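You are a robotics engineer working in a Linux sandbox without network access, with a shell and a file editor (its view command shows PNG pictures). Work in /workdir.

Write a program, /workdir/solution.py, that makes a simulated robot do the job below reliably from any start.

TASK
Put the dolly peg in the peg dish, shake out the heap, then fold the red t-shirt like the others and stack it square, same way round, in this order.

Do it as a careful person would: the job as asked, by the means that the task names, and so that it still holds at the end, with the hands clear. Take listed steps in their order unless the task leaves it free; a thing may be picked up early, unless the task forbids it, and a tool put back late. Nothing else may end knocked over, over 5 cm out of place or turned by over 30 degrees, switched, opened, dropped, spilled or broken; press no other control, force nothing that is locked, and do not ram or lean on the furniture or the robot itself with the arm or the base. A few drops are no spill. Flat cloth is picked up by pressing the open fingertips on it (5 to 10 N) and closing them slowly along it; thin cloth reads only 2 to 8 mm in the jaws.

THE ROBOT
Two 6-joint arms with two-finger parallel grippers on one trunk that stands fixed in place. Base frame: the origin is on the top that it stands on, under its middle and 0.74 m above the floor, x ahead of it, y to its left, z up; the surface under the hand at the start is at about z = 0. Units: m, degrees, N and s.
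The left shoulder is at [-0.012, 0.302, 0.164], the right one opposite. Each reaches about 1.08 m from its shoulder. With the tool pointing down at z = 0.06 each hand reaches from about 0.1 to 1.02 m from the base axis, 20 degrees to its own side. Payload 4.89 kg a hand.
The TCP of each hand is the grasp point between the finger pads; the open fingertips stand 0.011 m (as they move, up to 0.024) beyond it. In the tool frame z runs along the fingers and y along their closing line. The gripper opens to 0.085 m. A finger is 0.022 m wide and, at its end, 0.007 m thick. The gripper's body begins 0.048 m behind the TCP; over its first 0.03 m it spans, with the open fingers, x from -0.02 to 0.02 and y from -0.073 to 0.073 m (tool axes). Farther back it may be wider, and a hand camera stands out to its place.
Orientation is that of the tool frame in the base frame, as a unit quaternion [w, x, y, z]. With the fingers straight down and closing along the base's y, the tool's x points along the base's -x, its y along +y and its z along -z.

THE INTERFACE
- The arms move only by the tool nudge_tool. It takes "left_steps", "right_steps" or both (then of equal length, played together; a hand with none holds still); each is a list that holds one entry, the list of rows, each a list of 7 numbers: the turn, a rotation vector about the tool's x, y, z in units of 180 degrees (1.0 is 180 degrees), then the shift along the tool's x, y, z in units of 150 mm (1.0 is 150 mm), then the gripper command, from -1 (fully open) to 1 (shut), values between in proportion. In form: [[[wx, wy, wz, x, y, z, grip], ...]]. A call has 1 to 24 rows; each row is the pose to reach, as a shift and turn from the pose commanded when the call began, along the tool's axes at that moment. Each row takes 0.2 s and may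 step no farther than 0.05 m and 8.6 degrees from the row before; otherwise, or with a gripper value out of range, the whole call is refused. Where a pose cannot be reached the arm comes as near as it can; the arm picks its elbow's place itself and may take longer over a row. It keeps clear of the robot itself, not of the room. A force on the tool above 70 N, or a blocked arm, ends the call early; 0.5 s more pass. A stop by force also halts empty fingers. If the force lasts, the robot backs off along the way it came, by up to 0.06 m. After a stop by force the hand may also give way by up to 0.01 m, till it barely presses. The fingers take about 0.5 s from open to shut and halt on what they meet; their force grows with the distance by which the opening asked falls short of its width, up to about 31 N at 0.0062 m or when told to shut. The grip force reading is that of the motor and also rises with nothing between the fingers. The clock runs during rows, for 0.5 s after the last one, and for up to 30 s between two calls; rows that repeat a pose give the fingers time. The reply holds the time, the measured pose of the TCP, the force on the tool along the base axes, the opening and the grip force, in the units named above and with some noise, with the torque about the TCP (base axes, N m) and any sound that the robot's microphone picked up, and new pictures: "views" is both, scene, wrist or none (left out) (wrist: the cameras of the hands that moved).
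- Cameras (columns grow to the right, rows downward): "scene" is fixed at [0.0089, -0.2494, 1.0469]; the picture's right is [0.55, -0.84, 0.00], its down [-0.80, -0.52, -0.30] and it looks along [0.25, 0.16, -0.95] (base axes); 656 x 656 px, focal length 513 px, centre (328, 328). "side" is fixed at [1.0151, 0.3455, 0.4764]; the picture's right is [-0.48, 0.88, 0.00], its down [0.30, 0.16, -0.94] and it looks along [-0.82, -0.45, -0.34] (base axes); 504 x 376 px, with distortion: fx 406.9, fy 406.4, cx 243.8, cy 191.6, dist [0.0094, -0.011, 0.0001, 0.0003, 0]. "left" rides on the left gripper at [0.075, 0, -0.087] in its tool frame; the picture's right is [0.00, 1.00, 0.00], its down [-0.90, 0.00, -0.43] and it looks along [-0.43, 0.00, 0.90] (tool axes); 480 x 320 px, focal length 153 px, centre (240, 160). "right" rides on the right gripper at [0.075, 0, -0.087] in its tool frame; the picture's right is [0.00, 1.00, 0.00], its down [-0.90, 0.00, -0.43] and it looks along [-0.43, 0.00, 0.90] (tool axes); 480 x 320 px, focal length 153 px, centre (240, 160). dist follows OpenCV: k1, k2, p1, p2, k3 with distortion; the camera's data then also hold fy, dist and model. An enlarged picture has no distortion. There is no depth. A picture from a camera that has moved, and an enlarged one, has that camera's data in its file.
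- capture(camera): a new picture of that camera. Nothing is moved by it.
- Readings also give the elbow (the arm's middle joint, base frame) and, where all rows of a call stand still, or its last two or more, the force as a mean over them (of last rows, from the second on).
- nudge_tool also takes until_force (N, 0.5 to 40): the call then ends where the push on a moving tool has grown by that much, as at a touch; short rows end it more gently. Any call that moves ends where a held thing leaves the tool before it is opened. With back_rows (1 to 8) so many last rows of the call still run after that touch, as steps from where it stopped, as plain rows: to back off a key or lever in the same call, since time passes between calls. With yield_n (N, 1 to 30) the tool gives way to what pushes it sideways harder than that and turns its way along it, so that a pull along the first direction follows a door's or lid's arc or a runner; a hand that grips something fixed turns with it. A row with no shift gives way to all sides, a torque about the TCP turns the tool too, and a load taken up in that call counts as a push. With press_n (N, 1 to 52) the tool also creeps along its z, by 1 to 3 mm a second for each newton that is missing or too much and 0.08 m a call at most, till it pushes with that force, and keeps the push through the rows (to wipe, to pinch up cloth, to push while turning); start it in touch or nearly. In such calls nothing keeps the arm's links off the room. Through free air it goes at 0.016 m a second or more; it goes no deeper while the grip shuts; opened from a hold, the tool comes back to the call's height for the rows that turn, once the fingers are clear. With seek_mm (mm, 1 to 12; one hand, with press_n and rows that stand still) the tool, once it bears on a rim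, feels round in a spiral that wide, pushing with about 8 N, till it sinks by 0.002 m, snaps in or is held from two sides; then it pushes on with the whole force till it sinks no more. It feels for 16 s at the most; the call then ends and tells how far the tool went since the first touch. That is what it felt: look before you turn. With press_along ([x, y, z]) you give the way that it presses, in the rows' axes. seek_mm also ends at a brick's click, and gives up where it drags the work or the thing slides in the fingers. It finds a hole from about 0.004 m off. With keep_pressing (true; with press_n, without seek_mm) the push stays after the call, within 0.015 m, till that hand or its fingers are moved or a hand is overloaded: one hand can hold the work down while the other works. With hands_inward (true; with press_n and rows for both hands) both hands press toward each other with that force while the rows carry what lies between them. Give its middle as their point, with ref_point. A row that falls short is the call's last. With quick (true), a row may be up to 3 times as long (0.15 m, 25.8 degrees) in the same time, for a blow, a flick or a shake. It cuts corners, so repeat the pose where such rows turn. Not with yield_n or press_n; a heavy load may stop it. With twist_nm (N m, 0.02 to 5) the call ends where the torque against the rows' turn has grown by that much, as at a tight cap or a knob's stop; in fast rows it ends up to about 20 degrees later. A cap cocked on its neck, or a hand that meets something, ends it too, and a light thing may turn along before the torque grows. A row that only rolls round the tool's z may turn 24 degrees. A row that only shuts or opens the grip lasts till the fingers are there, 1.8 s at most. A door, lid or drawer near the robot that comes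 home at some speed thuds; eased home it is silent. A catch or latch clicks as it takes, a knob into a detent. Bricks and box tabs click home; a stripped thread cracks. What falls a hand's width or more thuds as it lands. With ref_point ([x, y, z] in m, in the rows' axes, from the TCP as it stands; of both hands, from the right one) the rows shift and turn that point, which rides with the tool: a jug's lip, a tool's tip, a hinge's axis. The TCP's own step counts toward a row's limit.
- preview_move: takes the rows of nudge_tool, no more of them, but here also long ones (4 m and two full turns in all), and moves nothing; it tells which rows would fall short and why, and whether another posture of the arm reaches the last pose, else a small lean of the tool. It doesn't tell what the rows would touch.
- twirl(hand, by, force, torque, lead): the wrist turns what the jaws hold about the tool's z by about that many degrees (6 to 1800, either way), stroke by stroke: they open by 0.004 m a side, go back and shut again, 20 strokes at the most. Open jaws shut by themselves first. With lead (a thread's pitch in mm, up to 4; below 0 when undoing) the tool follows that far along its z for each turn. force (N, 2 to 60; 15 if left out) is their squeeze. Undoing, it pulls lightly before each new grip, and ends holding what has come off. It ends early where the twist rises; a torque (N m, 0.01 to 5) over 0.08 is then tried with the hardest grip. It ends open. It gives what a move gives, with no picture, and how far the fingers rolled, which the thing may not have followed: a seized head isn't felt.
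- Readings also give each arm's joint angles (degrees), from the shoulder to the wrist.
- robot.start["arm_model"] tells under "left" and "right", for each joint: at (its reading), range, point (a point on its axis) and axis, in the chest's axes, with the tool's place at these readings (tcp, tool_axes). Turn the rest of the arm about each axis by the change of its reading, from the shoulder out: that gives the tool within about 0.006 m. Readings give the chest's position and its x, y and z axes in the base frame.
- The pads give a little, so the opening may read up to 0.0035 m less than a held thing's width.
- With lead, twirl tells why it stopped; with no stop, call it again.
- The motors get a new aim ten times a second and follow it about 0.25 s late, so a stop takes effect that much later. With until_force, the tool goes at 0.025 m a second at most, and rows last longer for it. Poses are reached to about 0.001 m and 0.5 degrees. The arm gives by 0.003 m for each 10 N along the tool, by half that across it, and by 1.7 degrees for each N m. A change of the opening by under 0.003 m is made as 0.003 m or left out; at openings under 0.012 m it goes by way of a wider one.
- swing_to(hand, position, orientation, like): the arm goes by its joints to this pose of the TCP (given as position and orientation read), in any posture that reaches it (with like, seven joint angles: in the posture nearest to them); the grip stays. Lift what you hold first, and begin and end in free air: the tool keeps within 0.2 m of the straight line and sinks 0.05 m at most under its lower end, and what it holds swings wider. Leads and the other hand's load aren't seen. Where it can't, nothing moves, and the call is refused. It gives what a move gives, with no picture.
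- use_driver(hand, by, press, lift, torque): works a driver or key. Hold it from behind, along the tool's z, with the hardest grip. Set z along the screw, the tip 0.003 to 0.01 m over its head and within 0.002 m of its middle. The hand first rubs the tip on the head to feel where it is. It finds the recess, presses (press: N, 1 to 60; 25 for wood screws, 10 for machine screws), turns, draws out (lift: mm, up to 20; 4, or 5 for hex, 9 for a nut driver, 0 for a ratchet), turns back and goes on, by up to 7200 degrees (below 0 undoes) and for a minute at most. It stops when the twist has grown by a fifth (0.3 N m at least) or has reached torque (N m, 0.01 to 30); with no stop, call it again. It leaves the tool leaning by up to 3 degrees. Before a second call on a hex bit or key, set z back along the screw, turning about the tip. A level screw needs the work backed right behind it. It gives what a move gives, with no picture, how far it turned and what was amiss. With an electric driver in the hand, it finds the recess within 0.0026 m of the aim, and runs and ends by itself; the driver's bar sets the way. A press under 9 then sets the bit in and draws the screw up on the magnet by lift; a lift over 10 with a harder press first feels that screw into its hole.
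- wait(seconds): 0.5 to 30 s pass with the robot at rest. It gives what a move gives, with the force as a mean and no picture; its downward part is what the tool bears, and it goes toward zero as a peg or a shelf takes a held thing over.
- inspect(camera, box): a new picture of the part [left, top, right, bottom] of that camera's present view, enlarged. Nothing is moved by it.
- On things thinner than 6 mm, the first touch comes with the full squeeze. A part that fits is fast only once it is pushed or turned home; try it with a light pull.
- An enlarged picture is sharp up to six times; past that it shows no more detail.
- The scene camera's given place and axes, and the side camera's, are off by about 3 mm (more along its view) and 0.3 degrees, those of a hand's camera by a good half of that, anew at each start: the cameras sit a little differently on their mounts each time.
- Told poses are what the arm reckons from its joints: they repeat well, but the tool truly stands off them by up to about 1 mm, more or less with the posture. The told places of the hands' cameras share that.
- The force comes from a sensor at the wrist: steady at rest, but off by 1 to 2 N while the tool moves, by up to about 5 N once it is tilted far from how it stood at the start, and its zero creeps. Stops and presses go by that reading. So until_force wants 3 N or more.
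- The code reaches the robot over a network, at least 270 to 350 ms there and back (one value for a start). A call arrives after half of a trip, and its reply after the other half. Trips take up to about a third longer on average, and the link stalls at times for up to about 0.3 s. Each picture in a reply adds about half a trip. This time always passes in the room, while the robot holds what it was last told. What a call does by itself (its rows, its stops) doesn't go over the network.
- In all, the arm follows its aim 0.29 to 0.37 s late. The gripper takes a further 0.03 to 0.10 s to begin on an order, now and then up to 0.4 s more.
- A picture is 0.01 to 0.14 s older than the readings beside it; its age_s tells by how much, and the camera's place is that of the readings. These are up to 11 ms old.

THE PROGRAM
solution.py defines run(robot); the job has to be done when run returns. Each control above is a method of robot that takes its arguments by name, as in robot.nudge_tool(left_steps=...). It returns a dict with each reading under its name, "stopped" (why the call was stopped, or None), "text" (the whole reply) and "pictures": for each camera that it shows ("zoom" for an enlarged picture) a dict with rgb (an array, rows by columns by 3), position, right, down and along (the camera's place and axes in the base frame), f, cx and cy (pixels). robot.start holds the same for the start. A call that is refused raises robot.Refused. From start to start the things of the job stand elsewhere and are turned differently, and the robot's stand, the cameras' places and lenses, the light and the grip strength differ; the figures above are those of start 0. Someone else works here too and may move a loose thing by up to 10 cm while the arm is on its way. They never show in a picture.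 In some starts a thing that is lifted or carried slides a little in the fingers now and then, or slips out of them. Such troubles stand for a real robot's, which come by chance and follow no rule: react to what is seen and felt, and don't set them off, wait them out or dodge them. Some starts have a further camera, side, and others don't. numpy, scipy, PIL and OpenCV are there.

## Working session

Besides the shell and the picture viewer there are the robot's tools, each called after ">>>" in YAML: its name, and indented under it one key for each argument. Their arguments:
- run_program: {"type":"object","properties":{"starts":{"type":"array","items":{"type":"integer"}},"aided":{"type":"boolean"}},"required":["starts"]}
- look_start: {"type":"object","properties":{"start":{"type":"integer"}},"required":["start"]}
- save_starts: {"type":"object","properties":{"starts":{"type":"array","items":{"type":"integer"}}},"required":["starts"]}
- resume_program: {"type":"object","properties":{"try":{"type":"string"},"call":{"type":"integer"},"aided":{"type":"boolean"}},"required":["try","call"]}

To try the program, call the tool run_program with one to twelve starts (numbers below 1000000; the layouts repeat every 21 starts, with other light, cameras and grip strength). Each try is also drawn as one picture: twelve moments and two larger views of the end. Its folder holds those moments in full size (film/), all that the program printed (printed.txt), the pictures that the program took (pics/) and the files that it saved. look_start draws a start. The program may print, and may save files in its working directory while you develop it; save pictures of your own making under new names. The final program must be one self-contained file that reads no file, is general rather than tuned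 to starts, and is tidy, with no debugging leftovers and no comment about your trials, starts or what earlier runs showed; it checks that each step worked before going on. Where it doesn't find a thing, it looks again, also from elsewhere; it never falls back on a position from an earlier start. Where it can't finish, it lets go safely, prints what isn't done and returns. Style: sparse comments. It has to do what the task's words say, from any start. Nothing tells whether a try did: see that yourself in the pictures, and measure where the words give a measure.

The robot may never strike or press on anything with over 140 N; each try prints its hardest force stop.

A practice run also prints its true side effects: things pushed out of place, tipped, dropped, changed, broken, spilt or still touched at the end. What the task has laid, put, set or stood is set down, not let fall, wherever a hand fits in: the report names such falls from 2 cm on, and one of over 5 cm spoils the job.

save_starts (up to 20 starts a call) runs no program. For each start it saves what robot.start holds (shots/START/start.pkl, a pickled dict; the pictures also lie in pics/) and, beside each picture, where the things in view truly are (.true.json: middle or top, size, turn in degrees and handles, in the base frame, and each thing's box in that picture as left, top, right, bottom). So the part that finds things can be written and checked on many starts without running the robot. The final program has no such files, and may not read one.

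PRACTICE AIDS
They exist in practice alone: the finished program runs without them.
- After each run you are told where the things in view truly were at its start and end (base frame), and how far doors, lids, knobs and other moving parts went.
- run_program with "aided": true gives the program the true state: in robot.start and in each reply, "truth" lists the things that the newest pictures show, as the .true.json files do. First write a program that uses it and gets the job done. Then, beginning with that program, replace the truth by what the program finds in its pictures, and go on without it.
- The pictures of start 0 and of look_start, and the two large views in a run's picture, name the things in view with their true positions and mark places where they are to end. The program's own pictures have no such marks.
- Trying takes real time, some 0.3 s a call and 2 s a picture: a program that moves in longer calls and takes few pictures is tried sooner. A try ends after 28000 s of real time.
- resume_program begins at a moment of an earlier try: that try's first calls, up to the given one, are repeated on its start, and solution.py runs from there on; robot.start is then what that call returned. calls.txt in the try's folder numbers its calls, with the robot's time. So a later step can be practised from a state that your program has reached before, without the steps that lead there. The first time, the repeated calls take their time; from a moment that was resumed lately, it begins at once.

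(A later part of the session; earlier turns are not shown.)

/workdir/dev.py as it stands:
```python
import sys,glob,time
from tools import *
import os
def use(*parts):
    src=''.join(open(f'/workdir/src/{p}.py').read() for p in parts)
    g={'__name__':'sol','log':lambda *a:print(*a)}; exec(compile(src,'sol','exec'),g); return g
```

```bash
cd /workdir && cat src/a_head.py src/f_cloth.py
```

```text
"""Put the dolly peg in its dish, shake out the red t-shirt, fold it like the others and stack it."""
import itertools

import cv2
import numpy as np
from scipy import ndimage, optimize
from scipy.spatial.transform import Rotation

HANDS = ("left", "right")
SIDE = {"left": 1, "right": -1}
OTHER = {"left": "right", "right": "left"}
WIDE = 0.085
UP = np.array([0.0, 0.0, 1.0])


class GiveUp(Exception):
    pass


def first(items):
    return items[0]


def norm(v):
    return np.linalg.norm(v, axis=-1)


def unit(v):
    v = np.asarray(v, float)
    return v / np.maximum(norm(v), 1e-9)[..., None]


def heading(v):
    v = np.asarray(v, float)
    return np.degrees(np.arctan2(v[..., 1], v[..., 0]))


def towards(angle):
    return np.stack([np.cos(np.radians(angle)), np.sin(np.radians(angle))], -1)


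def across(v):
    v = np.asarray(v, float)
    return np.stack([-v[..., 1], v[..., 0]], -1)


def wrap(angle, period=360):
    return (angle + period / 2) % period - period / 2


def at_height(xy, z):
    xy = np.asarray(xy, float)[..., :2]
    return np.concatenate([xy, np.broadcast_to(z, xy.shape[:-1])[..., None]], -1)


# ---------------------------------------------------------------- handling cloth

JAWS, PRESS = 0.035, 7


class Dropped(Exception):
    """A pinch missed, the cloth slipped, or a move with it was cut short."""


class Sites:
    """Finds where on the table the cloth can be laid and worked on."""

    def __init__(self, arms, room):
        self.arms, self.room = arms, room
        cells = room.cells[::4, ::4]
        self.bases, self.efforts = np.array([arms.arm[h].base[:2] for h in HANDS]), {}
        for hand, high in itertools.product(HANDS, (False, True)):
            xy, arm, costs = cells.reshape(-1, 2), arms.arm[hand], []
            for spin in (-90, 90):
                wanted = pose(xy, 0.45 * high, arm.yaw_near(xy, heading(xy - arm.base[:2])) + spin)
                taken = arm.leaned(wanted)
                costs.append(norm(taken[:, 4:6]) ** 2 / (90 if high else 25) + np.minimum(arm.strain(taken, arms.ground), 400))
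            robot = np.minimum(norm(xy[:, None] - self.bases).min(1), norm(xy) + 0.1)
            cramped = (20 * lack(robot, 0.4)) ** 2 + (8 * lack(0.7, norm(xy - arm.base[:2]))) ** 2
            self.efforts[hand, high] = (np.min(costs, 0) + cramped).reshape(cells.shape[:2])

    def effort(self, hand, xy, high=False):
        index = np.moveaxis((xy - Room.CORNER) / (4 * Room.CELL), -1, 0)
        return ndimage.map_coordinates(self.efforts[hand, high], index, order=1, mode="nearest")

    def crossing(self, left, right, high):
        """How much the arms are in each other's way with their fingertips at these points."""
        bodies = []
        for hand, xy in zip(HANDS, (left, right)):
            wanted = pose(xy, 0.45 * high, heading(left - right), 0, -12 * SIDE[hand] * unit(left - right))
            bodies.append(some(self.arms.body(hand, self.arms.arm[hand].leaned(wanted)), slice(0, 10)))
        return 15 * (lack(least_gap(*bodies), 0.05) / 0.05) ** 2

    def pair_cost(self, left, right):
        left, right = np.atleast_2d(left, right)
        return (self.effort("left", left) + self.effort("right", right) + self.crossing(left, right, False))[0]

    def winding(self, first, second):
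        """The cost, for the wrists, of bringing the hands from one pair of points (left, right) to another."""
        turns = [Hold.uncrossed(heading(pair[0] - pair[1])) - heading(pair - self.bases) for pair in map(np.array, (first, second))]
        return (0.02 * lack(115, np.abs(turns[1] - turns[0])) ** 2).sum()

    def find(self, footprint, pairs=(), shared=(), carries=(), hands=HANDS):
        """Cost and frame of the best site at each heading. Pairs are (left point, right point, high); shared pairs may be
        taken either way round, or one by one; carries are (point, high) for one of the given hands."""
        room = self.room
        middle, cells = footprint.mean(0), room.cells[::4, ::4].reshape(-1, 2)
        cells = cells[(room.inside(cells) > 0.1) & (room.clear(cells) > 0.1) & (cells[:, 0] > 0.25)]
        ring = spaced(footprint, 0.03)
        body = np.vstack([ring, (ring[::2] + middle) / 2])

        def costs(origins, axes, exact):
            def both(left, right, high=False):
                left, right = origins + left @ axes, origins + right @ axes
                return self.effort("left", left, high) + self.effort("right", right, high) + (exact and self.crossing(left, right, high))
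            points = origins[:, None] + body @ axes
            clear, inside = room.clear(points).min(1), room.inside(points).min(1)
            cost = 1500 * lack(clear, 0.025) + 400 * lack(clear, 0.07) + 1200 * lack(inside, 0.01) + 250 * lack(inside, 0.05)
            cost += sum(both(*pair) for pair in pairs)
            for pair in shared:
                singly = sum(np.minimum(*[self.effort(h, origins + point @ axes) for h in HANDS]) for point in pair)
                cost += np.minimum.reduce([both(*pair), both(*pair[::-1]), singly + 50])
            return cost + np.min([sum(self.effort(h, origins + p @ axes, high) for p, high in carries) + 0 * cost for h in hands], 0)

        found = []
        for angle in np.arange(0, 360, 7.5):
            axes = Frame((0, 0), angle).axes
            origins = cells - middle @ axes
            cost = costs(origins, axes, False)
            best = np.argsort(cost)[:60:3]
            origins = origins[best]
            cost = costs(origins, axes, True) if cost.min() < 400 else cost[best]
            found.append((cost.min(), Frame(origins[cost.argmin()], angle)))
        return found


class Hold:
    """Poses of two hands on one cloth, from the point between them and the heading of the line from right to left."""

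    def __init__(self, picks, tilt=0):
        self.picks, self.tilt = picks, tilt
        span = picks["left"][:2] - picks["right"][:2]
        self.middle, self.width, self.line = picks["right"][:2] + span / 2, norm(span), self.uncrossed(heading(span))

    @staticmethod
    def uncrossed(line):
        return 90 + wrap(line - 90)

    def at(self, middle, z, line, lean=(0, 0)):
        way = towards(line)
        return {h: pose(middle + SIDE[h] * way * self.width / 2, z, self.picks[h][3] + line - self.line, 0,
                        lean - SIDE[h] * way * self.tilt) for h in HANDS}


def abreast(along, width, order):
    """Two points side by side in a frame, the left hand's first; with order +1 it is the left one."""
    return np.array([(along, order * width / 2), (along, -order * width / 2)])


def together(stops):
    return {h: np.array([stop[h] for stop in stops]) for h in stops[0]}


class Hands:
    """Pinches, carries, shakes and lays cloth."""

    def __init__(self, arms, room):
        self.arms, self.room = arms, room

    def yaws(self, hand, point, out):
        """Both yaws at which the jaws close along a direction."""
        return [self.arms.arm[hand].yaw_near(point, heading(out) + spin) for spin in (-90, 90)]

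    def cost(self, stops):
        """How hard a run of poses for one hand or both is to follow."""
        twists = [abs(p[3] - self.arms.arm[h].solve(p)["swing"][0]) for stop in stops for h, p in stop.items()]
        cost = sum(0.03 * abs(p[3] - self.arms.sent[h][3]) for h, p in stops[0].items()) + 0.6 * lack(120, max(twists))
        if len(stops[0]) == 2:
            return cost + sum(self.arms.choices(stop)[1].min() for stop in stops)
        return cost + sum(self.arms.leanings(*item)[1].min() for stop in stops for item in stop.items())

    def cheapest(self, options, extras=0):
        costs = np.add([self.cost(stops) for stops in options], extras)
        log('   costs', np.round(costs))  #DBG
        return options[np.argmin(costs)]

    def touch(self, ways, clear, step=0.004):
        """Follows the ways, and over their last stretch feels along the fingers for what lies there."""
        ends = {}
        for h, way in ways.items():
            x, y, z = tool_turn(way[-1]).as_matrix()[0].T
            way[-1, :3] += z / z[2] * (way[-1, 6] / 2 * abs(y[2]) + 0.011 * abs(x[2]))
            ends[h] = way[-1:].copy()
            way[-1, :3] += z / z[2] * clear
        if not self.arms.run(ways):
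            return False
        if clear:
            self.arms.run(ends, step, until_force=4)
        return True

    def pinch(self, picks, clear=0.0, busy=()):
        arms = self.arms
        if not (arms.fly({h: changed(p, z=p[2] + 0.1) for h, p in picks.items()}, [*picks.values(), *busy])
                and self.touch(arms.eased({h: [changed(p, z=p[2] + 0.004)] for h, p in picks.items()}), clear)):
            raise Dropped
        closing = {h: changed([arms.sent[h]] * 9, opening=arms.sent[h][6] * np.r_[[1] * 5, 0.8, 0.6, 0.4, 0]) for h in picks}
        if not arms.play(closing, press_n=PRESS):
            arms.run({h: [changed(arms.sent[h], z=arms.sent[h][2] + 0.002, opening=0)] for h in picks}, rest=2)
        log('   pinched', {h: (self.arms.place(h).round(3).tolist(), self.arms.sent[h][3:6].round().tolist(), self.arms.opening(h), self.arms.now[h + '_wrist_force'][2]) for h in picks})  #DBG
        self.check(picks)

    def check(self, hands):
        if not all(0.0006 < self.arms.opening(h) < 0.03 for h in hands):
            raise Dropped

    def carry(self, stops, step=0.048, rest=0):
        if not self.arms.go(together(stops), step, rest):
            raise Dropped
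        self.check(stops[0])

    def shake(self, hands, times=2):
        rows = {h: [changed(self.arms.sent[h], z=self.arms.sent[h][2] - dip) for dip in (0.11, 0.11, 0, 0) * times] for h in hands}
        if not self.arms.play(rows, quick=True):
            raise Dropped
        self.check(hands)

    def stretch(self, most):
        """Draws the hands apart until the cloth is taut; returns the width at which it hangs easy."""
        sent = self.arms.sent
        span = sent["left"][:2] - sent["right"][:2]
        more = max(most - norm(span), 0.002) * unit(span) / 2
        self.arms.run({h: [changed(sent[h], sent[h][:2] + SIDE[h] * more)] for h in HANDS}, 0.01, until_force=4)
        self.check(HANDS)
        return norm(sent["left"][:2] - sent["right"][:2]) - 0.015

    def release(self, aways, rise=0.002, opening=0.024):
        """Opens a little, and draws the fingers off the edge before they go up."""
        ways = {}
        for h, away in aways.items():
            here = changed(self.arms.sent[h], opening=opening)
            ways[h] = [here, here, changed(here, here[:2] + 0.03 * away, here[2] + rise),
                       changed(here, here[:2] + 0.04 * away, here[2] + 0.09)]
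        self.arms.run(ways, 0.03)

    def share_out(self, grips):
        """Cost, and first and last poses, of the best way to give the hands grips, each (point, way out, path)."""
        options = []
        for hands in itertools.permutations(HANDS, len(grips)):
            for yaws in itertools.product(*[self.yaws(h, *grip[:2]) for h, grip in zip(hands, grips)]):
                options.append([{h: pose(grip[0], 0, yaw, JAWS) for h, grip, yaw in zip(hands, grips, yaws)},
                                {h: pose(grip[2][-1], 0.011, yaw) for h, grip, yaw in zip(hands, grips, yaws)}])
        return min(((self.cost(stops), stops[0]) for stops in options), key=first)

    def lead(self, grips, away):
        """Pinches points of the edge and leads them along their paths."""
        picks = self.share_out(grips)[1]
        ways = {h: pose(path, path[:, 2], pick[3]) for (h, pick), (_, _, path) in zip(picks.items(), grips)}
        for (h, way), grip in zip(ways.items(), grips):  #DBG
            if grip[2].shape[1] > 3: way[:, 3:6] += grip[2][:, 3:6]  #DBG
        self.pinch(picks, 0, list(ways.values()))
        self.carry([dict(zip(ways, stop)) for stop in zip(*ways.values())], 0.03, rest=1)
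        self.release(dict.fromkeys(picks, away))

    def let_go(self):
        """Lowers whatever the hands still hold, over free table if it hangs, and opens them."""
        arms = self.arms
        holding = [h for h in HANDS if arms.sent[h][6] < 0.012 and arms.opening(h) > 0.0006]
        if holding:
            spot = np.mean([arms.sent[h][:2] for h in holding], 0)
            cells = self.room.cells[::4, ::4].reshape(-1, 2)
            free = np.minimum.reduce([self.room.inside(cells), self.room.clear(cells), 0.2 + 0 * cells[:, 0]])
            shift = (cells[np.argmax(free - 0.15 * norm(cells - spot))] - spot) * (arms.sent[holding[0]][2] > 0.1)
            if len(holding) == 1 and shift.any():
                arms.fly({holding[0]: arms.sent[holding[0]]}, [changed(arms.sent[holding[0]], spot + shift)])
            over = {h: changed(arms.sent[h], arms.sent[h][:2] + shift) for h in holding}
            down = {h: changed(p, z=min(p[2], self.room.height(p[:2]) + 0.045), lean=(0, 0)) for h, p in over.items()}
            arms.go(together([over, down]))
        opened = {h: changed(arms.sent[h], opening=max(arms.sent[h][6], JAWS)) for h in HANDS}
        arms.run(together([opened, opened, {h: changed(p, z=max(p[2], 0.18)) for h, p in opened.items()}]))
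```

>>> run_program:
  starts: [0,1,2,3,5,6,8,10,12,15,17,20]
  aided: true

```text
start 0: the program ran to its end; ended at 634 s after 203 calls; force stops 0; side effects: none; picture: runs/018_start0/film.png
truly, at the start (base frame, m): dolly peg middle [0.318, 0.229, 0.016], turned -53.0 degrees; peg dish top [0.31, 0.09, 0.012], turned -90.0 degrees; red t-shirt middle [0.305, -0.455, 0.032], its own corners (two of the hem, then the upper outer ends) [[0.289, -0.466, 0.021], [0.31, -0.468, 0.001], [0.316, -0.393, 0.001], [0.343, -0.555, 0.007]], the middle of its top edge [0.368, -0.45, 0.001], 20% lying open; peg dish middle [0.31, 0.09, 0.02], turned -90.0 degrees; peg board middle [0.31, 0.15, 0.004], turned -90.0 degrees
truly, at the end (base frame, m): dolly peg middle [0.318, 0.229, 0.016], turned -53.0 degrees; peg dish top [0.31, 0.09, 0.012], turned -90.0 degrees; red t-shirt middle [0.1, 0.2, 0.063], its own corners (two of the hem, then the upper outer ends) [[0.186, 0.204, 0.056], [0.174, 0.145, 0.059], [0.101, 0.222, 0.055], [0.142, 0.252, 0.083]], the middle of its top edge [0.206, 0.208, 0.062], 28% lying open; folded yellow t-shirt middle [0.115, 0.188, 0.039], turned -97.0 degrees; folded blue t-shirt middle [0.113, 0.174, 0.018], turned -99.0 degrees; linen board middle [0.113, 0.184, 0.004], turned -98.0 degrees; peg board middle [0.31, 0.15, 0.004], turned -90.0 degrees; peg dish middle [0.31, 0.09, 0.02], turned -90.0 degrees

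start 1: the program ran to its end; ended at 401 s after 132 calls; force stops 0; side effects: none; picture: runs/018_start1/film.png
truly, at the start (base frame, m): dolly peg middle [0.31, -0.331, 0.016], turned -28.0 degrees; peg dish top [0.308, -0.205, 0.012], turned 62.0 degrees; red t-shirt middle [0.359, 0.355, 0.032], its own corners (two of the hem, then the upper outer ends) [[0.377, 0.361, 0.021], [0.358, 0.369, 0.001], [0.331, 0.298, 0.001], [0.349, 0.462, 0.007]], the middle of its top edge [0.297, 0.367, 0.001], 20% lying open; folded yellow t-shirt middle [0.555, -0.202, 0.039], turned 91.0 degrees; folded blue t-shirt middle [0.556, -0.194, 0.018], turned 89.0 degrees; linen board middle [0.556, -0.197, 0.004], turned 90.0 degrees; peg board middle [0.337, -0.208, 0.004], turned 81.0 degrees; peg dish middle [0.308, -0.205, 0.02], turned 62.0 degrees
truly, at the end (base frame, m): dolly peg middle [0.31, -0.331, 0.016], turned -28.0 degrees; peg dish top [0.308, -0.205, 0.012], turned 62.0 degrees; red t-shirt middle [0.57, -0.209, 0.063], its own corners (two of the hem, then the upper outer ends) [[0.486, -0.246, 0.053], [0.495, -0.166, 0.059], [0.549, -0.211, 0.063], [0.585, -0.32, 0.047]], the middle of its top edge [0.452, -0.214, 0.051], 30% lying open; folded yellow t-shirt middle [0.555, -0.202, 0.039], turned 91.0 degrees; folded blue t-shirt middle [0.556, -0.194, 0.018], turned 89.0 degrees; linen board middle [0.556, -0.197, 0.004], turned 90.0 degrees; peg board middle [0.337, -0.208, 0.004], turned 81.0 degrees; peg dish middle [0.308, -0.205, 0.02], turned 62.0 degrees

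start 2: the program ran to its end; ended at 449 s after 151 calls; force stops 0; side effects: none; picture: runs/018_start2/film.png
truly, at the start (base frame, m): dolly peg middle [0.101, -0.084, 0.016], turned -136.0 degrees; peg dish top [0.228, 0.051, 0.012], turned 42.0 degrees; red t-shirt middle [0.614, 0.416, 0.032], its own corners (two of the hem, then the upper outer ends) [[0.632, 0.41, 0.021], [0.622, 0.428, 0.001], [0.558, 0.387, 0.001], [0.67, 0.507, 0.007]], the middle of its top edge [0.572, 0.462, 0.001], 20% lying open; peg dish middle [0.228, 0.051, 0.02], turned 42.0 degrees; folded yellow t-shirt middle [0.289, -0.19, 0.039], turned 45.0 degrees; peg board middle [0.183, 0.011, 0.004], turned 42.0 degrees; folded blue t-shirt middle [0.297, -0.185, 0.018], turned 42.0 degrees; linen board middle [0.294, -0.188, 0.004], turned 44.0 degrees
truly, at the end (base frame, m): dolly peg middle [0.101, -0.084, 0.016], turned -136.0 degrees; peg dish top [0.228, 0.051, 0.012], turned 42.0 degrees; red t-shirt middle [0.285, -0.206, 0.063], its own corners (two of the hem, then the upper outer ends) [[0.213, -0.169, 0.057], [0.245, -0.116, 0.06], [0.303, -0.163, 0.059], [0.247, -0.213, 0.06]], the middle of its top edge [0.209, -0.138, 0.053], 27% lying open; folded yellow t-shirt middle [0.289, -0.19, 0.039], turned 45.0 degrees; folded blue t-shirt middle [0.297, -0.185, 0.018], turned 42.0 degrees; linen board middle [0.294, -0.188, 0.004], turned 44.0 degrees; peg board middle [0.183, 0.011, 0.004], turned 42.0 degrees; peg dish middle [0.228, 0.051, 0.02], turned 42.0 degrees

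start 3: the program ran to its end; ended at 432 s after 154 calls; force stops 0; side effects: none; picture: runs/018_start3/film.png
truly, at the start (base frame, m): dolly peg middle [0.396, -0.307, 0.016], turned 104.0 degrees; peg dish top [0.382, -0.175, 0.012], turned 96.0 degrees; red t-shirt middle [0.295, 0.345, 0.032], its own corners (two of the hem, then the upper outer ends) [[0.313, 0.353, 0.021], [0.293, 0.359, 0.001], [0.275, 0.286, 0.001], [0.274, 0.45, 0.007]], the middle of its top edge [0.233, 0.35, 0.001], 19% lying open; folded yellow t-shirt middle [0.602, -0.26, 0.039], turned 90.0 degrees; folded blue t-shirt middle [0.603, -0.25, 0.018], turned 87.0 degrees; linen board middle [0.603, -0.255, 0.004], turned 88.0 degrees; peg dish middle [0.382, -0.175, 0.02], turned 96.0 degrees; peg board middle [0.389, -0.235, 0.004], turned 96.0 degrees
truly, at the end (base frame, m): dolly peg middle [0.396, -0.307, 0.016], turned 104.0 degrees; peg dish top [0.382, -0.175, 0.012], turned 96.0 degrees; red t-shirt middle [0.608, -0.253, 0.064], its own corners (two of the hem, then the upper outer ends) [[0.515, -0.293, 0.06], [0.523, -0.232, 0.058], [0.596, -0.278, 0.068], [0.588, -0.293, 0.059]], the middle of its top edge [0.503, -0.257, 0.053], 26% lying open; folded yellow t-shirt middle [0.602, -0.26, 0.039], turned 90.0 degrees; folded blue t-shirt middle [0.603, -0.25, 0.018], turned 87.0 degrees; linen board middle [0.603, -0.255, 0.004], turned 88.0 degrees; peg board middle [0.389, -0.235, 0.004], turned 96.0 degrees; peg dish middle [0.382, -0.175, 0.02], turned 96.0 degrees

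start 5: the program ran to its end; ended at 621 s after 204 calls; force stops 0; side effects: none; picture: runs/018_start5/film.png
truly, at the start (base frame, m): dolly peg middle [0.135, 0.116, 0.008], turned -87.0 degrees; peg dish top [0.27, 0.274, 0.012], turned 113.0 degrees; red t-shirt middle [0.602, 0.602, 0.032], its own corners (two of the hem, then the upper outer ends) [[0.617, 0.588, 0.021], [0.614, 0.61, 0.001], [0.54, 0.597, 0.001], [0.69, 0.663, 0.007]], the middle of its top edge [0.582, 0.661, 0.001], 19% lying open; folded yellow t-shirt middle [0.393, 0.046, 0.039], turned 43.0 degrees; folded blue t-shirt middle [0.401, 0.052, 0.018], turned 41.0 degrees; linen board middle [0.397, 0.048, 0.004], turned 42.0 degrees; peg board middle [0.287, 0.252, 0.004], turned 39.0 degrees; peg dish middle [0.27, 0.274, 0.02], turned 113.0 degrees
truly, at the end (base frame, m): dolly peg middle [0.135, 0.116, 0.008], turned -87.0 degrees; peg dish top [0.27, 0.274, 0.012], turned 113.0 degrees; red t-shirt middle [0.394, 0.045, 0.063], its own corners (two of the hem, then the upper outer ends) [[0.305, 0.072, 0.061], [0.389, 0.152, 0.056], [0.419, 0.078, 0.07], [0.372, 0.043, 0.071]], the middle of its top edge [0.373, 0.074, 0.076], 26% lying open; folded yellow t-shirt middle [0.393, 0.046, 0.039], turned 43.0 degrees; folded blue t-shirt middle [0.401, 0.052, 0.018], turned 41.0 degrees; linen board middle [0.397, 0.049, 0.004], turned 42.0 degrees; peg board middle [0.287, 0.252, 0.004], turned 39.0 degrees

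start 6: the program ran to its end; ended at 470 s after 159 calls; force stops 0; side effects: none; picture: runs/018_start6/film.png
truly, at the start (base frame, m): dolly peg middle [0.435, -0.353, 0.016], turned 95.0 degrees; peg dish top [0.406, -0.177, 0.012], turned 91.0 degrees; red t-shirt middle [0.394, 0.281, 0.032], its own corners (two of the hem, then the upper outer ends) [[0.413, 0.285, 0.021], [0.394, 0.296, 0.001], [0.36, 0.228, 0.001], [0.396, 0.389, 0.007]], the middle of its top edge [0.334, 0.3, 0.001], 19% lying open; folded yellow t-shirt middle [0.603, -0.161, 0.039], turned 95.0 degrees; folded blue t-shirt middle [0.601, -0.155, 0.018], turned 92.0 degrees; linen board middle [0.604, -0.156, 0.004], turned 93.0 degrees; peg dish middle [0.406, -0.177, 0.02], turned 91.0 degrees; peg board middle [0.407, -0.237, 0.004], turned 91.0 degrees
truly, at the end (base frame, m): dolly peg middle [0.435, -0.353, 0.016], turned 95.0 degrees; peg dish top [0.406, -0.177, 0.012], turned 91.0 degrees; red t-shirt middle [0.612, -0.17, 0.063], its own corners (two of the hem, then the upper outer ends) [[0.533, -0.22, 0.058], [0.534, -0.144, 0.061], [0.575, -0.099, 0.067], [0.622, -0.255, 0.062]], the middle of its top edge [0.53, -0.186, 0.07], 27% lying open; folded yellow t-shirt middle [0.603, -0.161, 0.039], turned 95.0 degrees; folded blue t-shirt middle [0.601, -0.155, 0.018], turned 92.0 degrees; linen board middle [0.604, -0.156, 0.004], turned 93.0 degrees; peg dish middle [0.406, -0.177, 0.02], turned 91.0 degrees; peg board middle [0.407, -0.237, 0.004], turned 91.0 degrees

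start 8: the program ran to its end; ended at 588 s after 190 calls; force stops 0; side effects: none; picture: runs/018_start8/film.png
truly, at the start (base frame, m): dolly peg middle [0.234, -0.26, 0.016], turned 97.0 degrees; peg dish top [0.235, -0.127, 0.012], turned 89.0 degrees; red t-shirt middle [0.288, 0.374, 0.032], its own corners (two of the hem, then the upper outer ends) [[0.304, 0.384, 0.021], [0.283, 0.387, 0.001], [0.275, 0.312, 0.001], [0.253, 0.475, 0.007]], the middle of its top edge [0.225, 0.371, 0.001], 20% lying open; folded yellow t-shirt middle [0.424, -0.211, 0.039], turned 89.0 degrees; folded blue t-shirt middle [0.425, -0.201, 0.018], turned 86.0 degrees; linen board middle [0.425, -0.206, 0.004], turned 88.0 degrees; peg dish middle [0.235, -0.127, 0.02], turned 89.0 degrees; peg board middle [0.234, -0.187, 0.004], turned 89.0 degrees
truly, at the end (base frame, m): dolly peg middle [0.234, -0.26, 0.016], turned 97.0 degrees; peg dish top [0.235, -0.127, 0.012], turned 89.0 degrees; red t-shirt middle [0.432, -0.213, 0.062], its own corners (two of the hem, then the upper outer ends) [[0.337, -0.238, 0.059], [0.338, -0.159, 0.059], [0.42, -0.255, 0.064], [0.406, -0.207, 0.055]], the middle of its top edge [0.323, -0.206, 0.053], 27% lying open; folded yellow t-shirt middle [0.424, -0.211, 0.039], turned 89.0 degrees; folded blue t-shirt middle [0.425, -0.201, 0.018], turned 86.0 degrees; linen board middle [0.425, -0.206, 0.004], turned 88.0 degrees; peg board middle [0.234, -0.187, 0.004], turned 89.0 degrees; peg dish middle [0.235, -0.127, 0.02], turned 89.0 degrees

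start 10: the program ran to its end; ended at 548 s after 187 calls; force stops 0; side effects: none; picture: runs/018_start10/film.png
truly, at the start (base frame, m): dolly peg middle [0.06, -0.108, 0.016], turned 134.0 degrees; peg dish top [0.147, -0.056, 0.012], turned 45.0 degrees; red t-shirt middle [0.458, 0.348, 0.032], its own corners (two of the hem, then the upper outer ends) [[0.477, 0.347, 0.021], [0.462, 0.361, 0.001], [0.412, 0.304, 0.001], [0.487, 0.451, 0.007]], the middle of its top edge [0.405, 0.381, 0.001], 19% lying open
truly, at the end (base frame, m): dolly peg middle [0.06, -0.108, 0.016], turned 134.0 degrees; peg dish top [0.147, -0.056, 0.012], turned 45.0 degrees; red t-shirt middle [0.214, -0.273, 0.063], its own corners (two of the hem, then the upper outer ends) [[0.103, -0.28, 0.06], [0.147, -0.21, 0.059], [0.28, -0.18, 0.042], [0.196, -0.321, 0.074]], the middle of its top edge [0.119, -0.221, 0.051], 29% lying open; folded yellow t-shirt middle [0.214, -0.258, 0.039], turned 53.0 degrees; folded blue t-shirt middle [0.214, -0.255, 0.018], turned 51.0 degrees; linen board middle [0.217, -0.257, 0.004], turned 53.0 degrees; peg board middle [0.105, -0.099, 0.004], turned 45.0 degrees; peg dish middle [0.147, -0.056, 0.02], turned 45.0 degrees

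start 12: the program ran to its end; ended at 479 s after 152 calls; force stops 0; side effects: none; picture: runs/018_start12/film.png
truly, at the start (base frame, m): dolly peg middle [0.013, -0.153, 0.008], turned -25.0 degrees; peg dish top [0.199, -0.021, 0.012], turned 34.0 degrees; red t-shirt middle [0.54, 0.28, 0.032], its own corners (two of the hem, then the upper outer ends) [[0.559, 0.28, 0.021], [0.543, 0.294, 0.001], [0.496, 0.235, 0.001], [0.563, 0.385, 0.007]], the middle of its top edge [0.485, 0.311, 0.001], 19% lying open; peg dish middle [0.199, -0.021, 0.02], turned 34.0 degrees; folded yellow t-shirt middle [0.279, -0.222, 0.039], turned 46.0 degrees; folded blue t-shirt middle [0.285, -0.216, 0.018], turned 43.0 degrees; linen board middle [0.283, -0.219, 0.004], turned 45.0 degrees; peg board middle [0.15, -0.055, 0.004], turned 34.0 degrees
truly, at the end (base frame, m): dolly peg middle [0.013, -0.153, 0.008], turned -25.0 degrees; peg dish top [0.199, -0.021, 0.012], turned 34.0 degrees; red t-shirt middle [0.278, -0.232, 0.062], its own corners (two of the hem, then the upper outer ends) [[0.18, -0.215, 0.059], [0.236, -0.163, 0.055], [0.262, -0.22, 0.056], [0.214, -0.308, 0.068]], the middle of its top edge [0.216, -0.177, 0.076], 27% lying open; folded yellow t-shirt middle [0.278, -0.221, 0.039], turned 46.0 degrees; folded blue t-shirt middle [0.285, -0.216, 0.018], turned 43.0 degrees; linen board middle [0.283, -0.219, 0.004], turned 45.0 degrees; peg dish middle [0.199, -0.021, 0.02], turned 34.0 degrees; peg board middle [0.15, -0.055, 0.004], turned 34.0 degrees

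start 15: the program ran to its end; ended at 749 s after 250 calls; force stops 0; side effects: child tee is still touched; picture: runs/018_start15/film.png
truly, at the start (base frame, m): dolly peg middle [0.007, -0.122, 0.014], turned 150.0 degrees; peg dish top [0.121, -0.075, 0.012], turned 47.0 degrees; red t-shirt middle [0.547, 0.282, 0.032], its own corners (two of the hem, then the upper outer ends) [[0.565, 0.275, 0.021], [0.555, 0.293, 0.001], [0.49, 0.255, 0.001], [0.607, 0.371, 0.007]], the middle of its top edge [0.507, 0.33, 0.001], 20% lying open; folded yellow t-shirt middle [0.228, -0.246, 0.039], turned 43.0 degrees; folded blue t-shirt middle [0.236, -0.24, 0.018], turned 40.0 degrees; linen board middle [0.232, -0.244, 0.004], turned 41.0 degrees; peg dish middle [0.121, -0.075, 0.02], turned 47.0 degrees
truly, at the end (base frame, m): dolly peg middle [0.007, -0.122, 0.014], turned 150.0 degrees; peg dish top [0.121, -0.075, 0.012], turned 47.0 degrees; red t-shirt middle [0.257, -0.273, 0.058], its own corners (two of the hem, then the upper outer ends) [[0.384, -0.224, 0.009], [0.287, -0.109, 0.009], [0.33, -0.298, 0.053], [0.159, -0.323, 0.05]], the middle of its top edge [0.135, -0.341, 0.032], 27% lying open; folded yellow t-shirt middle [0.227, -0.246, 0.039], turned 43.0 degrees; folded blue t-shirt middle [0.236, -0.24, 0.018], turned 40.0 degrees; linen board middle [0.232, -0.244, 0.004], turned 41.0 degrees; peg board middle [0.08, -0.119, 0.004], turned 47.0 degrees; peg dish middle [0.121, -0.075, 0.02], turned 47.0 degrees

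start 17: the program ran to its end; ended at 553 s after 175 calls; force stops 0; side effects: none; picture: runs/018_start17/film.png
truly, at the start (base frame, m): dolly peg middle [0.056, -0.094, 0.016], turned -105.0 degrees; peg dish top [0.159, -0.03, 0.012], turned 42.0 degrees; red t-shirt middle [0.443, 0.362, 0.032], its own corners (two of the hem, then the upper outer ends) [[0.463, 0.361, 0.021], [0.447, 0.376, 0.001], [0.397, 0.319, 0.001], [0.473, 0.466, 0.007]], the middle of its top edge [0.39, 0.396, 0.001], 20% lying open
truly, at the end (base frame, m): dolly peg middle [0.056, -0.094, 0.016], turned -105.0 degrees; peg dish top [0.159, -0.03, 0.012], turned 42.0 degrees; red t-shirt middle [0.225, -0.262, 0.062], its own corners (two of the hem, then the upper outer ends) [[0.14, -0.235, 0.055], [0.182, -0.165, 0.06], [0.249, -0.295, 0.071], [0.17, -0.268, 0.061]], the middle of its top edge [0.149, -0.184, 0.053], 28% lying open; folded yellow t-shirt middle [0.223, -0.252, 0.039], turned 43.0 degrees; folded blue t-shirt middle [0.232, -0.245, 0.018], turned 40.0 degrees; linen board middle [0.228, -0.249, 0.004], turned 42.0 degrees; peg dish middle [0.159, -0.03, 0.02], turned 42.0 degrees; peg board middle [0.115, -0.07, 0.004], turned 42.0 degrees

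start 20: the program ran to its end; ended at 658 s after 223 calls; force stops 0; side effects: none; picture: runs/018_start20/film.png
truly, at the start (base frame, m): dolly peg middle [0.209, 0.118, 0.016], turned 67.0 degrees; peg dish top [0.341, 0.226, 0.012], turned 49.0 degrees; red t-shirt middle [0.682, 0.63, 0.032], its own corners (two of the hem, then the upper outer ends) [[0.698, 0.619, 0.021], [0.693, 0.639, 0.001], [0.621, 0.615, 0.001], [0.759, 0.704, 0.007]], the middle of its top edge [0.653, 0.685, 0.001], 20% lying open; folded yellow t-shirt middle [0.483, 0.091, 0.039], turned 48.0 degrees; folded blue t-shirt middle [0.487, 0.097, 0.018], turned 46.0 degrees; linen board middle [0.488, 0.094, 0.004], turned 47.0 degrees; peg board middle [0.302, 0.181, 0.004], turned 49.0 degrees; peg dish middle [0.341, 0.226, 0.02], turned 49.0 degrees
truly, at the end (base frame, m): dolly peg middle [0.209, 0.118, 0.016], turned 67.0 degrees; peg dish top [0.341, 0.226, 0.012], turned 49.0 degrees; red t-shirt middle [0.489, 0.091, 0.062], its own corners (two of the hem, then the upper outer ends) [[0.403, 0.126, 0.062], [0.474, 0.157, 0.06], [0.455, 0.072, 0.071], [0.422, 0.039, 0.067]], the middle of its top edge [0.405, 0.158, 0.051], 27% lying open; folded yellow t-shirt middle [0.483, 0.091, 0.039], turned 48.0 degrees; folded blue t-shirt middle [0.487, 0.097, 0.018], turned 46.0 degrees; linen board middle [0.488, 0.094, 0.004], turned 47.0 degrees; peg dish middle [0.341, 0.226, 0.02], turned 49.0 degrees; peg board middle [0.302, 0.181, 0.004], turned 49.0 degrees
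```

```bash
cd /workdir && for s in 0 1 2 3 5 6 8 10 12 15 17 20; do echo "== $s"; grep -E "LAY|REACH|SPREAD|strip|folded|RESULT|DROPPED|^fold" runs/018_start$s/log.txt | cut -c1-170; done
```

```text
== 0
REACH [np.float64(0.19), np.float64(0.169)]
SPREAD 3 1 0.190 -> 0.197 flat 0.16 fault 0.025
SPREAD 2 -1 0.164 -> 0.167 flat 0.14 fault 0.023
LAY 2
REACH [np.float64(0.238), np.float64(0.156)]
SPREAD 1 -1 0.156 -> 0.155 flat 0.08 fault 0.007
LAY 1
REACH [np.float64(0.241), np.float64(0.144)]
SPREAD 0 -1 0.144 -> 0.152 flat 0.09 fault 0.008
LAY 0
REACH [np.float64(0.241), np.float64(0.151)]
SPREAD 0 -1 0.151 -> 0.157 flat 0.08 fault 0.007
SPREAD 0 -1 0.157 -> 0.162 flat 0.08 fault 0.009
fold 1 ['sleeve', 'hem'] 3
fold -1 ['sleeve', 'hem'] 9
strip [[0.088, 0.092, 0.092, 0.09, 0.088], [-0.09, -0.095, -0.097, -0.097, -0.097]]
folded [ 0.488 -0.007] 438 size [0.218 0.193] fill 0.86 collar 0.065
folded [0.108 0.2  ] 357 size [0.217 0.2  ] fill 0.89 collar 0.058
RESULT [-0.007  0.005] 3 [-0.009  0.013]
== 1
REACH [np.float64(0.24), np.float64(0.223)]
LAY 1
REACH [np.float64(0.241), np.float64(0.208)]
SPREAD 2 -1 0.208 -> 0.220 flat 0.05 fault 0.019
LAY 3
REACH [np.float64(0.242), np.float64(0.218)]
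LAY 3
REACH [np.float64(0.245), np.float64(0.215)]
fold 1 ['sleeve', 'hem'] 42
fold -1 ['sleeve', 'hem'] 1
strip [[0.087, 0.095, 0.096, 0.095, 0.094], [-0.097, -0.095, -0.094, -0.092, -0.094]]
folded [0.33  0.155] 223 size [0.232 0.209] fill 0.86 collar 0.043
folded [ 0.558 -0.21 ] 181 size [0.227 0.214] fill 0.88 collar 0.071
RESULT [-0.002  0.006] 0 [-0.001  0.025]
== 2
REACH [np.float64(0.183), np.float64(0.203)]
SPREAD 3 1 0.183 -> 0.206 flat 0.07 fault 0.027
LAY 1
   DROPPED [0.004, 0.0]
REACH [np.float64(0.205), np.float64(0.221)]
SPREAD 0 1 0.205 -> 0.211 flat 0.05 fault 0.018
LAY 1
   DROPPED [0.0043, 0.0]
REACH [np.float64(0.212), np.float64(0.222)]
SPREAD 1 1 0.212 -> 0.217 flat 0.04 fault 0.016
LAY 3
   DROPPED [0.004, 0.0]
REACH [np.float64(0.22), np.float64(0.23)]
fold 1 ['sleeve', 'hem'] 13
fold -1 ['sleeve', 'hem'] 0
strip [[0.084, 0.093, 0.1, 0.106, 0.112], [-0.098, -0.1, -0.096, -0.089, -0.083]]
folded [0.448 0.165] 242 size [0.221 0.203] fill 0.87 collar 0.060
folded [ 0.281 -0.202] 139 size [0.217 0.201] fill 0.89 collar 0.065
RESULT [-0.001  0.014] 4 [-0.011  0.011]
== 3
REACH [np.float64(0.242), np.float64(0.244)]
LAY 3
REACH [np.float64(0.248), np.float64(0.251)]
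LAY 0
REACH [np.float64(0.213), np.float64(0.199)]
SPREAD 0 1 0.213 -> 0.229 flat 0.04 fault 0.007
SPREAD 0 -1 0.201 -> 0.213 flat 0.03 fault 0.005
LAY 0
REACH [np.float64(0.21), np.float64(0.203)]
SPREAD 3 1 0.210 -> 0.226 flat 0.06 fault 0.011
SPREAD 3 -1 0.212 -> 0.241 flat 0.05 fault 0.011
fold 1 ['sleeve', 'hem'] 29
fold -1 ['sleeve', 'hem'] 1
strip [[0.088, 0.089, 0.09, 0.087, 0.085], [-0.097, -0.09, -0.084, -0.08, -0.081]]
folded [0.371 0.137] 229 size [0.215 0.191] fill 0.91 collar 0.062
folded [ 0.598 -0.252] 183 size [0.22  0.188] fill 0.89 collar 0.058
RESULT [ 0.005 -0.009] 3 [-0.009 -0.   ]
== 5
REACH [np.float64(0.238), np.float64(0.192)]
SPREAD 2 -1 0.192 -> 0.199 flat 0.04 fault 0.005
LAY 3
REACH [np.float64(0.245), np.float64(0.241)]
LAY 0
REACH [np.float64(0.24), np.float64(0.19)]
SPREAD 3 -1 0.190 -> 0.205 flat 0.05 fault 0.009
LAY 1
REACH [np.float64(0.184), np.float64(0.197)]
SPREAD 2 1 0.184 -> 0.179 flat 0.09 fault 0.010
SPREAD 2 -1 0.196 -> 0.200 flat 0.07 fault 0.003
SPREAD 1 1 0.183 -> 0.181 flat 0.07 fault 0.006
SPREAD 3 -1 0.199 -> 0.209 flat 0.07 fault 0.007
fold 1 ['sleeve', 'hem'] 549
fold 1 ['hem'] 0
fold -1 ['sleeve', 'hem'] 39
strip [[0.102, 0.111, 0.115, 0.117, 0.121], [-0.091, -0.088, -0.08, -0.073, -0.076]]
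folded [0.556 0.445] 510 size [0.2   0.209] fill 0.89 collar 0.055
folded [0.394 0.046] 132 size [0.2   0.216] fill 0.86 collar 0.046
RESULT [ 0.002 -0.003] -1 [-0.028  0.027]
== 6
REACH [np.float64(0.193), np.float64(0.251)]
SPREAD 1 1 0.193 -> 0.229 flat 0.05 fault 0.013
LAY 2
REACH [np.float64(0.224), np.float64(0.193)]
SPREAD 2 -1 0.193 -> 0.213 flat 0.05 fault 0.010
LAY 1
REACH [np.float64(0.173), np.float64(0.206)]
SPREAD 3 1 0.173 -> 0.192 flat 0.09 fault 0.021
LAY 1
REACH [np.float64(0.16), np.float64(0.201)]
SPREAD 2 1 0.160 -> 0.165 flat 0.08 fault 0.010
SPREAD 1 -1 0.199 -> 0.218 flat 0.07 fault 0.009
SPREAD 1 1 0.163 -> 0.166 flat 0.07 fault 0.008
fold 1 ['sleeve', 'hem'] 25
fold -1 ['sleeve', 'hem'] 2
strip [[0.091, 0.096, 0.1, 0.099, 0.099], [-0.097, -0.094, -0.09, -0.088, -0.089]]
folded [0.338 0.136] 221 size [0.217 0.194] fill 0.88 collar 0.059
folded [ 0.6   -0.171] 185 size [0.225 0.194] fill 0.87 collar 0.064
RESULT [0.004 0.008] 0 [-0.002  0.005]
== 8
REACH [np.float64(0.216), np.float64(0.199)]
SPREAD 2 -1 0.199 -> 0.214 flat 0.09 fault 0.017
LAY 1
REACH [np.float64(0.21), np.float64(0.202)]
SPREAD 0 1 0.210 -> 0.233 flat 0.05 fault 0.014
SPREAD 3 -1 0.209 -> 0.230 flat 0.05 fault 0.018
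LAY 0
REACH [np.float64(0.217), np.float64(0.211)]
SPREAD 1 -1 0.211 -> 0.239 flat 0.04 fault 0.009
LAY 2
REACH [np.float64(0.239), np.float64(0.215)]
SPREAD 3 -1 0.215 -> 0.236 flat 0.04 fault 0.008
fold 1 ['sleeve', 'hem'] 42
fold -1 ['sleeve', 'hem'] 1
strip [[0.087, 0.087, 0.087, 0.087, 0.085], [-0.089, -0.091, -0.095, -0.093, -0.092]]
folded [0.281 0.144] 220 size [0.215 0.201] fill 0.91 collar 0.070
folded [ 0.423 -0.212] 179 size [0.219 0.201] fill 0.89 collar 0.046
RESULT [0.002 0.001] 0 [-0.01   0.012]
== 10
REACH [np.float64(0.201), np.float64(0.206)]
SPREAD 3 1 0.201 -> 0.215 flat 0.06 fault 0.016
LAY 3
REACH [np.float64(0.209), np.float64(0.221)]
SPREAD 1 1 0.209 -> 0.216 flat 0.04 fault 0.005
LAY 0
REACH [np.float64(0.208), np.float64(0.184)]
SPREAD 3 1 0.208 -> 0.221 flat 0.06 fault 0.009
SPREAD 3 -1 0.185 -> 0.196 flat 0.06 fault 0.007
LAY 2
REACH [np.float64(0.219), np.float64(0.176)]
SPREAD 0 -1 0.176 -> 0.181 flat 0.06 fault 0.004
SPREAD 3 -1 0.181 -> 0.188 flat 0.06 fault 0.008
fold 1 ['sleeve', 'hem'] 7
fold -1 ['sleeve', 'hem'] 0
strip [[0.085, 0.09, 0.091, 0.093, 0.093], [-0.091, -0.091, -0.091, -0.09, -0.091]]
folded [0.452 0.074] 227 size [0.218 0.207] fill 0.86 collar 0.062
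folded [ 0.207 -0.264] 151 size [0.223 0.214] fill 0.81 collar 0.076
RESULT [0.002 0.006] 6 [-0.007  0.022]
== 12
REACH [np.float64(0.185), np.float64(0.178)]
SPREAD 2 1 0.185 -> 0.202 flat 0.11 fault 0.018
SPREAD 1 -1 0.181 -> 0.198 flat 0.08 fault 0.011
LAY 3
REACH [np.float64(0.218), np.float64(0.223)]
LAY 3
REACH [np.float64(0.224), np.float64(0.243)]
LAY 0
REACH [np.float64(0.198), np.float64(0.228)]
SPREAD 0 1 0.198 -> 0.216 flat 0.05 fault 0.008
fold 1 ['sleeve', 'hem'] 3
fold -1 ['sleeve', 'hem'] 1
strip [[0.087, 0.091, 0.092, 0.09, 0.088], [-0.082, -0.086, -0.09, -0.089, -0.091]]
folded [0.431 0.149] 216 size [0.21  0.188] fill 0.89 collar 0.052
folded [ 0.263 -0.223] 141 size [0.231 0.199] fill 0.82 collar 0.024
RESULT [0.013 0.011] 5 [0.003 0.01 ]
== 15
REACH [np.float64(0.238), np.float64(0.171)]
SPREAD 3 -1 0.171 -> 0.180 flat 0.09 fault 0.016
LAY 2
REACH [np.float64(0.181), np.float64(0.163)]
SPREAD 2 1 0.181 -> 0.196 flat 0.10 fault 0.010
SPREAD 3 -1 0.165 -> 0.174 flat 0.09 fault 0.014
LAY 0
REACH [np.float64(0.201), np.float64(0.163)]
SPREAD 1 1 0.201 -> 0.212 flat 0.08 fault 0.008
SPREAD 0 -1 0.165 -> 0.164 flat 0.08 fault 0.007
LAY 0
REACH [np.float64(0.194), np.float64(0.16)]
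SPREAD 1 1 0.194 -> 0.210 flat 0.09 fault 0.010
SPREAD 2 -1 0.157 -> 0.158 flat 0.09 fault 0.008
SPREAD 3 1 0.212 -> 0.234 flat 0.09 fault 0.015
SPREAD 0 -1 0.154 -> 0.158 flat 0.08 fault 0.007
fold 1 ['sleeve', 'hem'] 3
fold -1 ['sleeve', 'hem'] 1
strip [[0.086, 0.087, 0.088, 0.087, 0.087], [-0.094, -0.099, -0.1, -0.096, -0.094]]
folded [0.453 0.001] 206 size [0.177 0.331] fill 0.70 collar 0.028
folded [ 0.236 -0.295] 140 size [0.175 0.427] fill 0.46 collar 0.023
RESULT [-0.039  0.027] 7 [-0.052  0.239]
== 17
REACH [np.float64(0.211), np.float64(0.206)]
SPREAD 2 1 0.211 -> 0.227 flat 0.09 fault 0.024
SPREAD 3 -1 0.212 -> 0.225 flat 0.08 fault 0.027
LAY 0
REACH [np.float64(0.232), np.float64(0.218)]
LAY 0
REACH [np.float64(0.234), np.float64(0.212)]
SPREAD 1 -1 0.212 -> 0.227 flat 0.04 fault 0.007
LAY 2
REACH [np.float64(0.208), np.float64(0.217)]
SPREAD 3 1 0.208 -> 0.227 flat 0.06 fault 0.013
fold 1 ['sleeve', 'hem'] 3
fold -1 ['sleeve', 'hem'] 1
strip [[0.091, 0.094, 0.097, 0.099, 0.099], [-0.092, -0.098, -0.097, -0.092, -0.091]]
folded [0.4  0.11] 217 size [0.214 0.2  ] fill 0.91 collar 0.058
folded [ 0.218 -0.255] 139 size [0.217 0.205] fill 0.88 collar 0.077
RESULT [0.002 0.006] 6 [-0.012  0.015]
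== 20
REACH [np.float64(0.181), np.float64(0.189)]
SPREAD 3 1 0.181 -> 0.194 flat 0.14 fault 0.029
SPREAD 1 -1 0.192 -> 0.192 flat 0.10 fault 0.023
LAY 1
REACH [np.float64(0.177), np.float64(0.191)]
SPREAD 1 1 0.177 -> 0.204 flat 0.09 fault 0.016
SPREAD 3 -1 0.191 -> 0.202 flat 0.07 fault 0.022
LAY 0
REACH [np.float64(0.208), np.float64(0.195)]
SPREAD 0 1 0.208 -> 0.227 flat 0.07 fault 0.016
SPREAD 2 -1 0.196 -> 0.238 flat 0.05 fault 0.014
LAY 0
REACH [np.float64(0.197), np.float64(0.179)]
SPREAD 1 1 0.197 -> 0.212 flat 0.08 fault 0.012
SPREAD 1 -1 0.184 -> 0.193 flat 0.06 fault 0.009
SPREAD 0 -1 0.193 -> 0.200 flat 0.05 fault 0.011
fold 1 ['sleeve', 'hem'] 235
fold 1 ['hem'] 2
fold -1 ['sleeve', 'hem'] 24
strip [[0.099, 0.111, 0.117, 0.113, 0.109], [-0.078, -0.082, -0.079, -0.075, -0.074]]
folded [0.565 0.384] 529 size [0.213 0.2  ] fill 0.85 collar 0.070
folded [0.484 0.105] 136 size [0.215 0.202] fill 0.88 collar 0.076
RESULT [ 0.007 -0.013] -3 [-0.013  0.012]
```

```bash
cd /workdir && cat t13.py t14.py zs.py lg.sh && python3 t13.py 018 0,1,2,3,5,6 4
```

```text
import glob,cv2,sys,os
from tools import *
ims=[]
for s in sys.argv[2].split(','):
    r=f'runs/{sys.argv[1]}_start{s}'
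    fs=sorted(glob.glob(r+'/pics/*zoom.png'))[-int(sys.argv[3]):]
    for f in fs:
        im=cv2.imread(f); k=300/max(im.shape[:2]); im=cv2.resize(im,None,fx=k,fy=k,interpolation=cv2.INTER_AREA)
        cv2.putText(im,s+':'+os.path.basename(f)[:3],(3,14),0,.5,(0,255,255),1); ims.append(im)
cv2.imwrite('v/a.jpg',sheet(ims,int(sys.argv[3])),[1,88])
# rectified pictures of all nearly flat shirts: t14.py runs...
from dev import *
import solution as S, pickle
S.VAR['print']=1
M=S.Matcher(); out=[]
for r in sys.argv[1:]:
    for f in sorted(glob.glob(f'runs/{r}_start*/pics/*zoom.png')):
        v=S.View(loadpic(f)); os_=v.outlines(v.red(),0.005)
        if not os_ or not 0.118<os_[0].area<0.16: continue
        o=os_[0]; mis,sh,fault=M.flat(o)
        if mis>0.16: continue
        g=sh.world(S.lattice(np.arange(0.46,0.18,-0.0013),np.arange(0.27,-0.27,-0.0013)))
        im=np.uint8(np.clip(v.sample(v.rgb[...,::-1],g,0.005)*1.4,0,255))
        P=np.int32((np.array([0.46,0.27])-S.PATTERN)/0.0013)[:,::-1]; cv2.polylines(im,[np.ascontiguousarray(P)],True,(0,255,255),1)
        cv2.putText(im,f.split('/')[1].replace('start','')+':'+os.path.basename(f)[:3]+' %.2f %.3f'%(mis,fault),(120,205),0,.4,(255,255,255),1)
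        out.append((f,sh.origin,sh.angle,im))
pickle.dump(out,open('v/flat.pkl','wb')); print(len(out))
cv2.imwrite('v/a.jpg',sheet([o[3] for o in out[:24]],4),[1,88])
import sys,glob,cv2,os
from tools import *
# zs.py run_start first_call ncol size [last]
run=sys.argv[1]; a=int(sys.argv[2]); n=int(sys.argv[3]); h=int(sys.argv[4]); b=int(sys.argv[5]) if len(sys.argv)>5 else 9999
T={int(l.split()[0]):l.split()[1] for l in open(f'runs/{run}/calls.txt')}
ims=[]
for f in sorted(glob.glob(f'runs/{run}/pics/*zoom.png')):
    k=int(os.path.basename(f)[:3])
    if not a<=k<=b: continue
    im=cv2.imread(f); s=h/max(im.shape[:2]); im=cv2.resize(im,None,fx=s,fy=s,interpolation=cv2.INTER_AREA)
    cv2.putText(im,f'{k} t{T.get(k)}',(3,14),0,.5,(0,255,255),1); ims.append(im)
cv2.imwrite('v/a.jpg',sheet(ims,n),[1,88]); print(len(ims))
# lg.sh run start
grep -v "score\|peg plan\|costs\|pinched" runs/$1_start$2/log.txt | cut -c1-${3:-200}
```

```bash
cd /workdir && python3 t13.py 018 0,1,2,3,5,6 5 && cp v/a.jpg v/b.jpg && python3 t13.py 018 8,10,12,15,17,20 5
```

```text
(no output)
```

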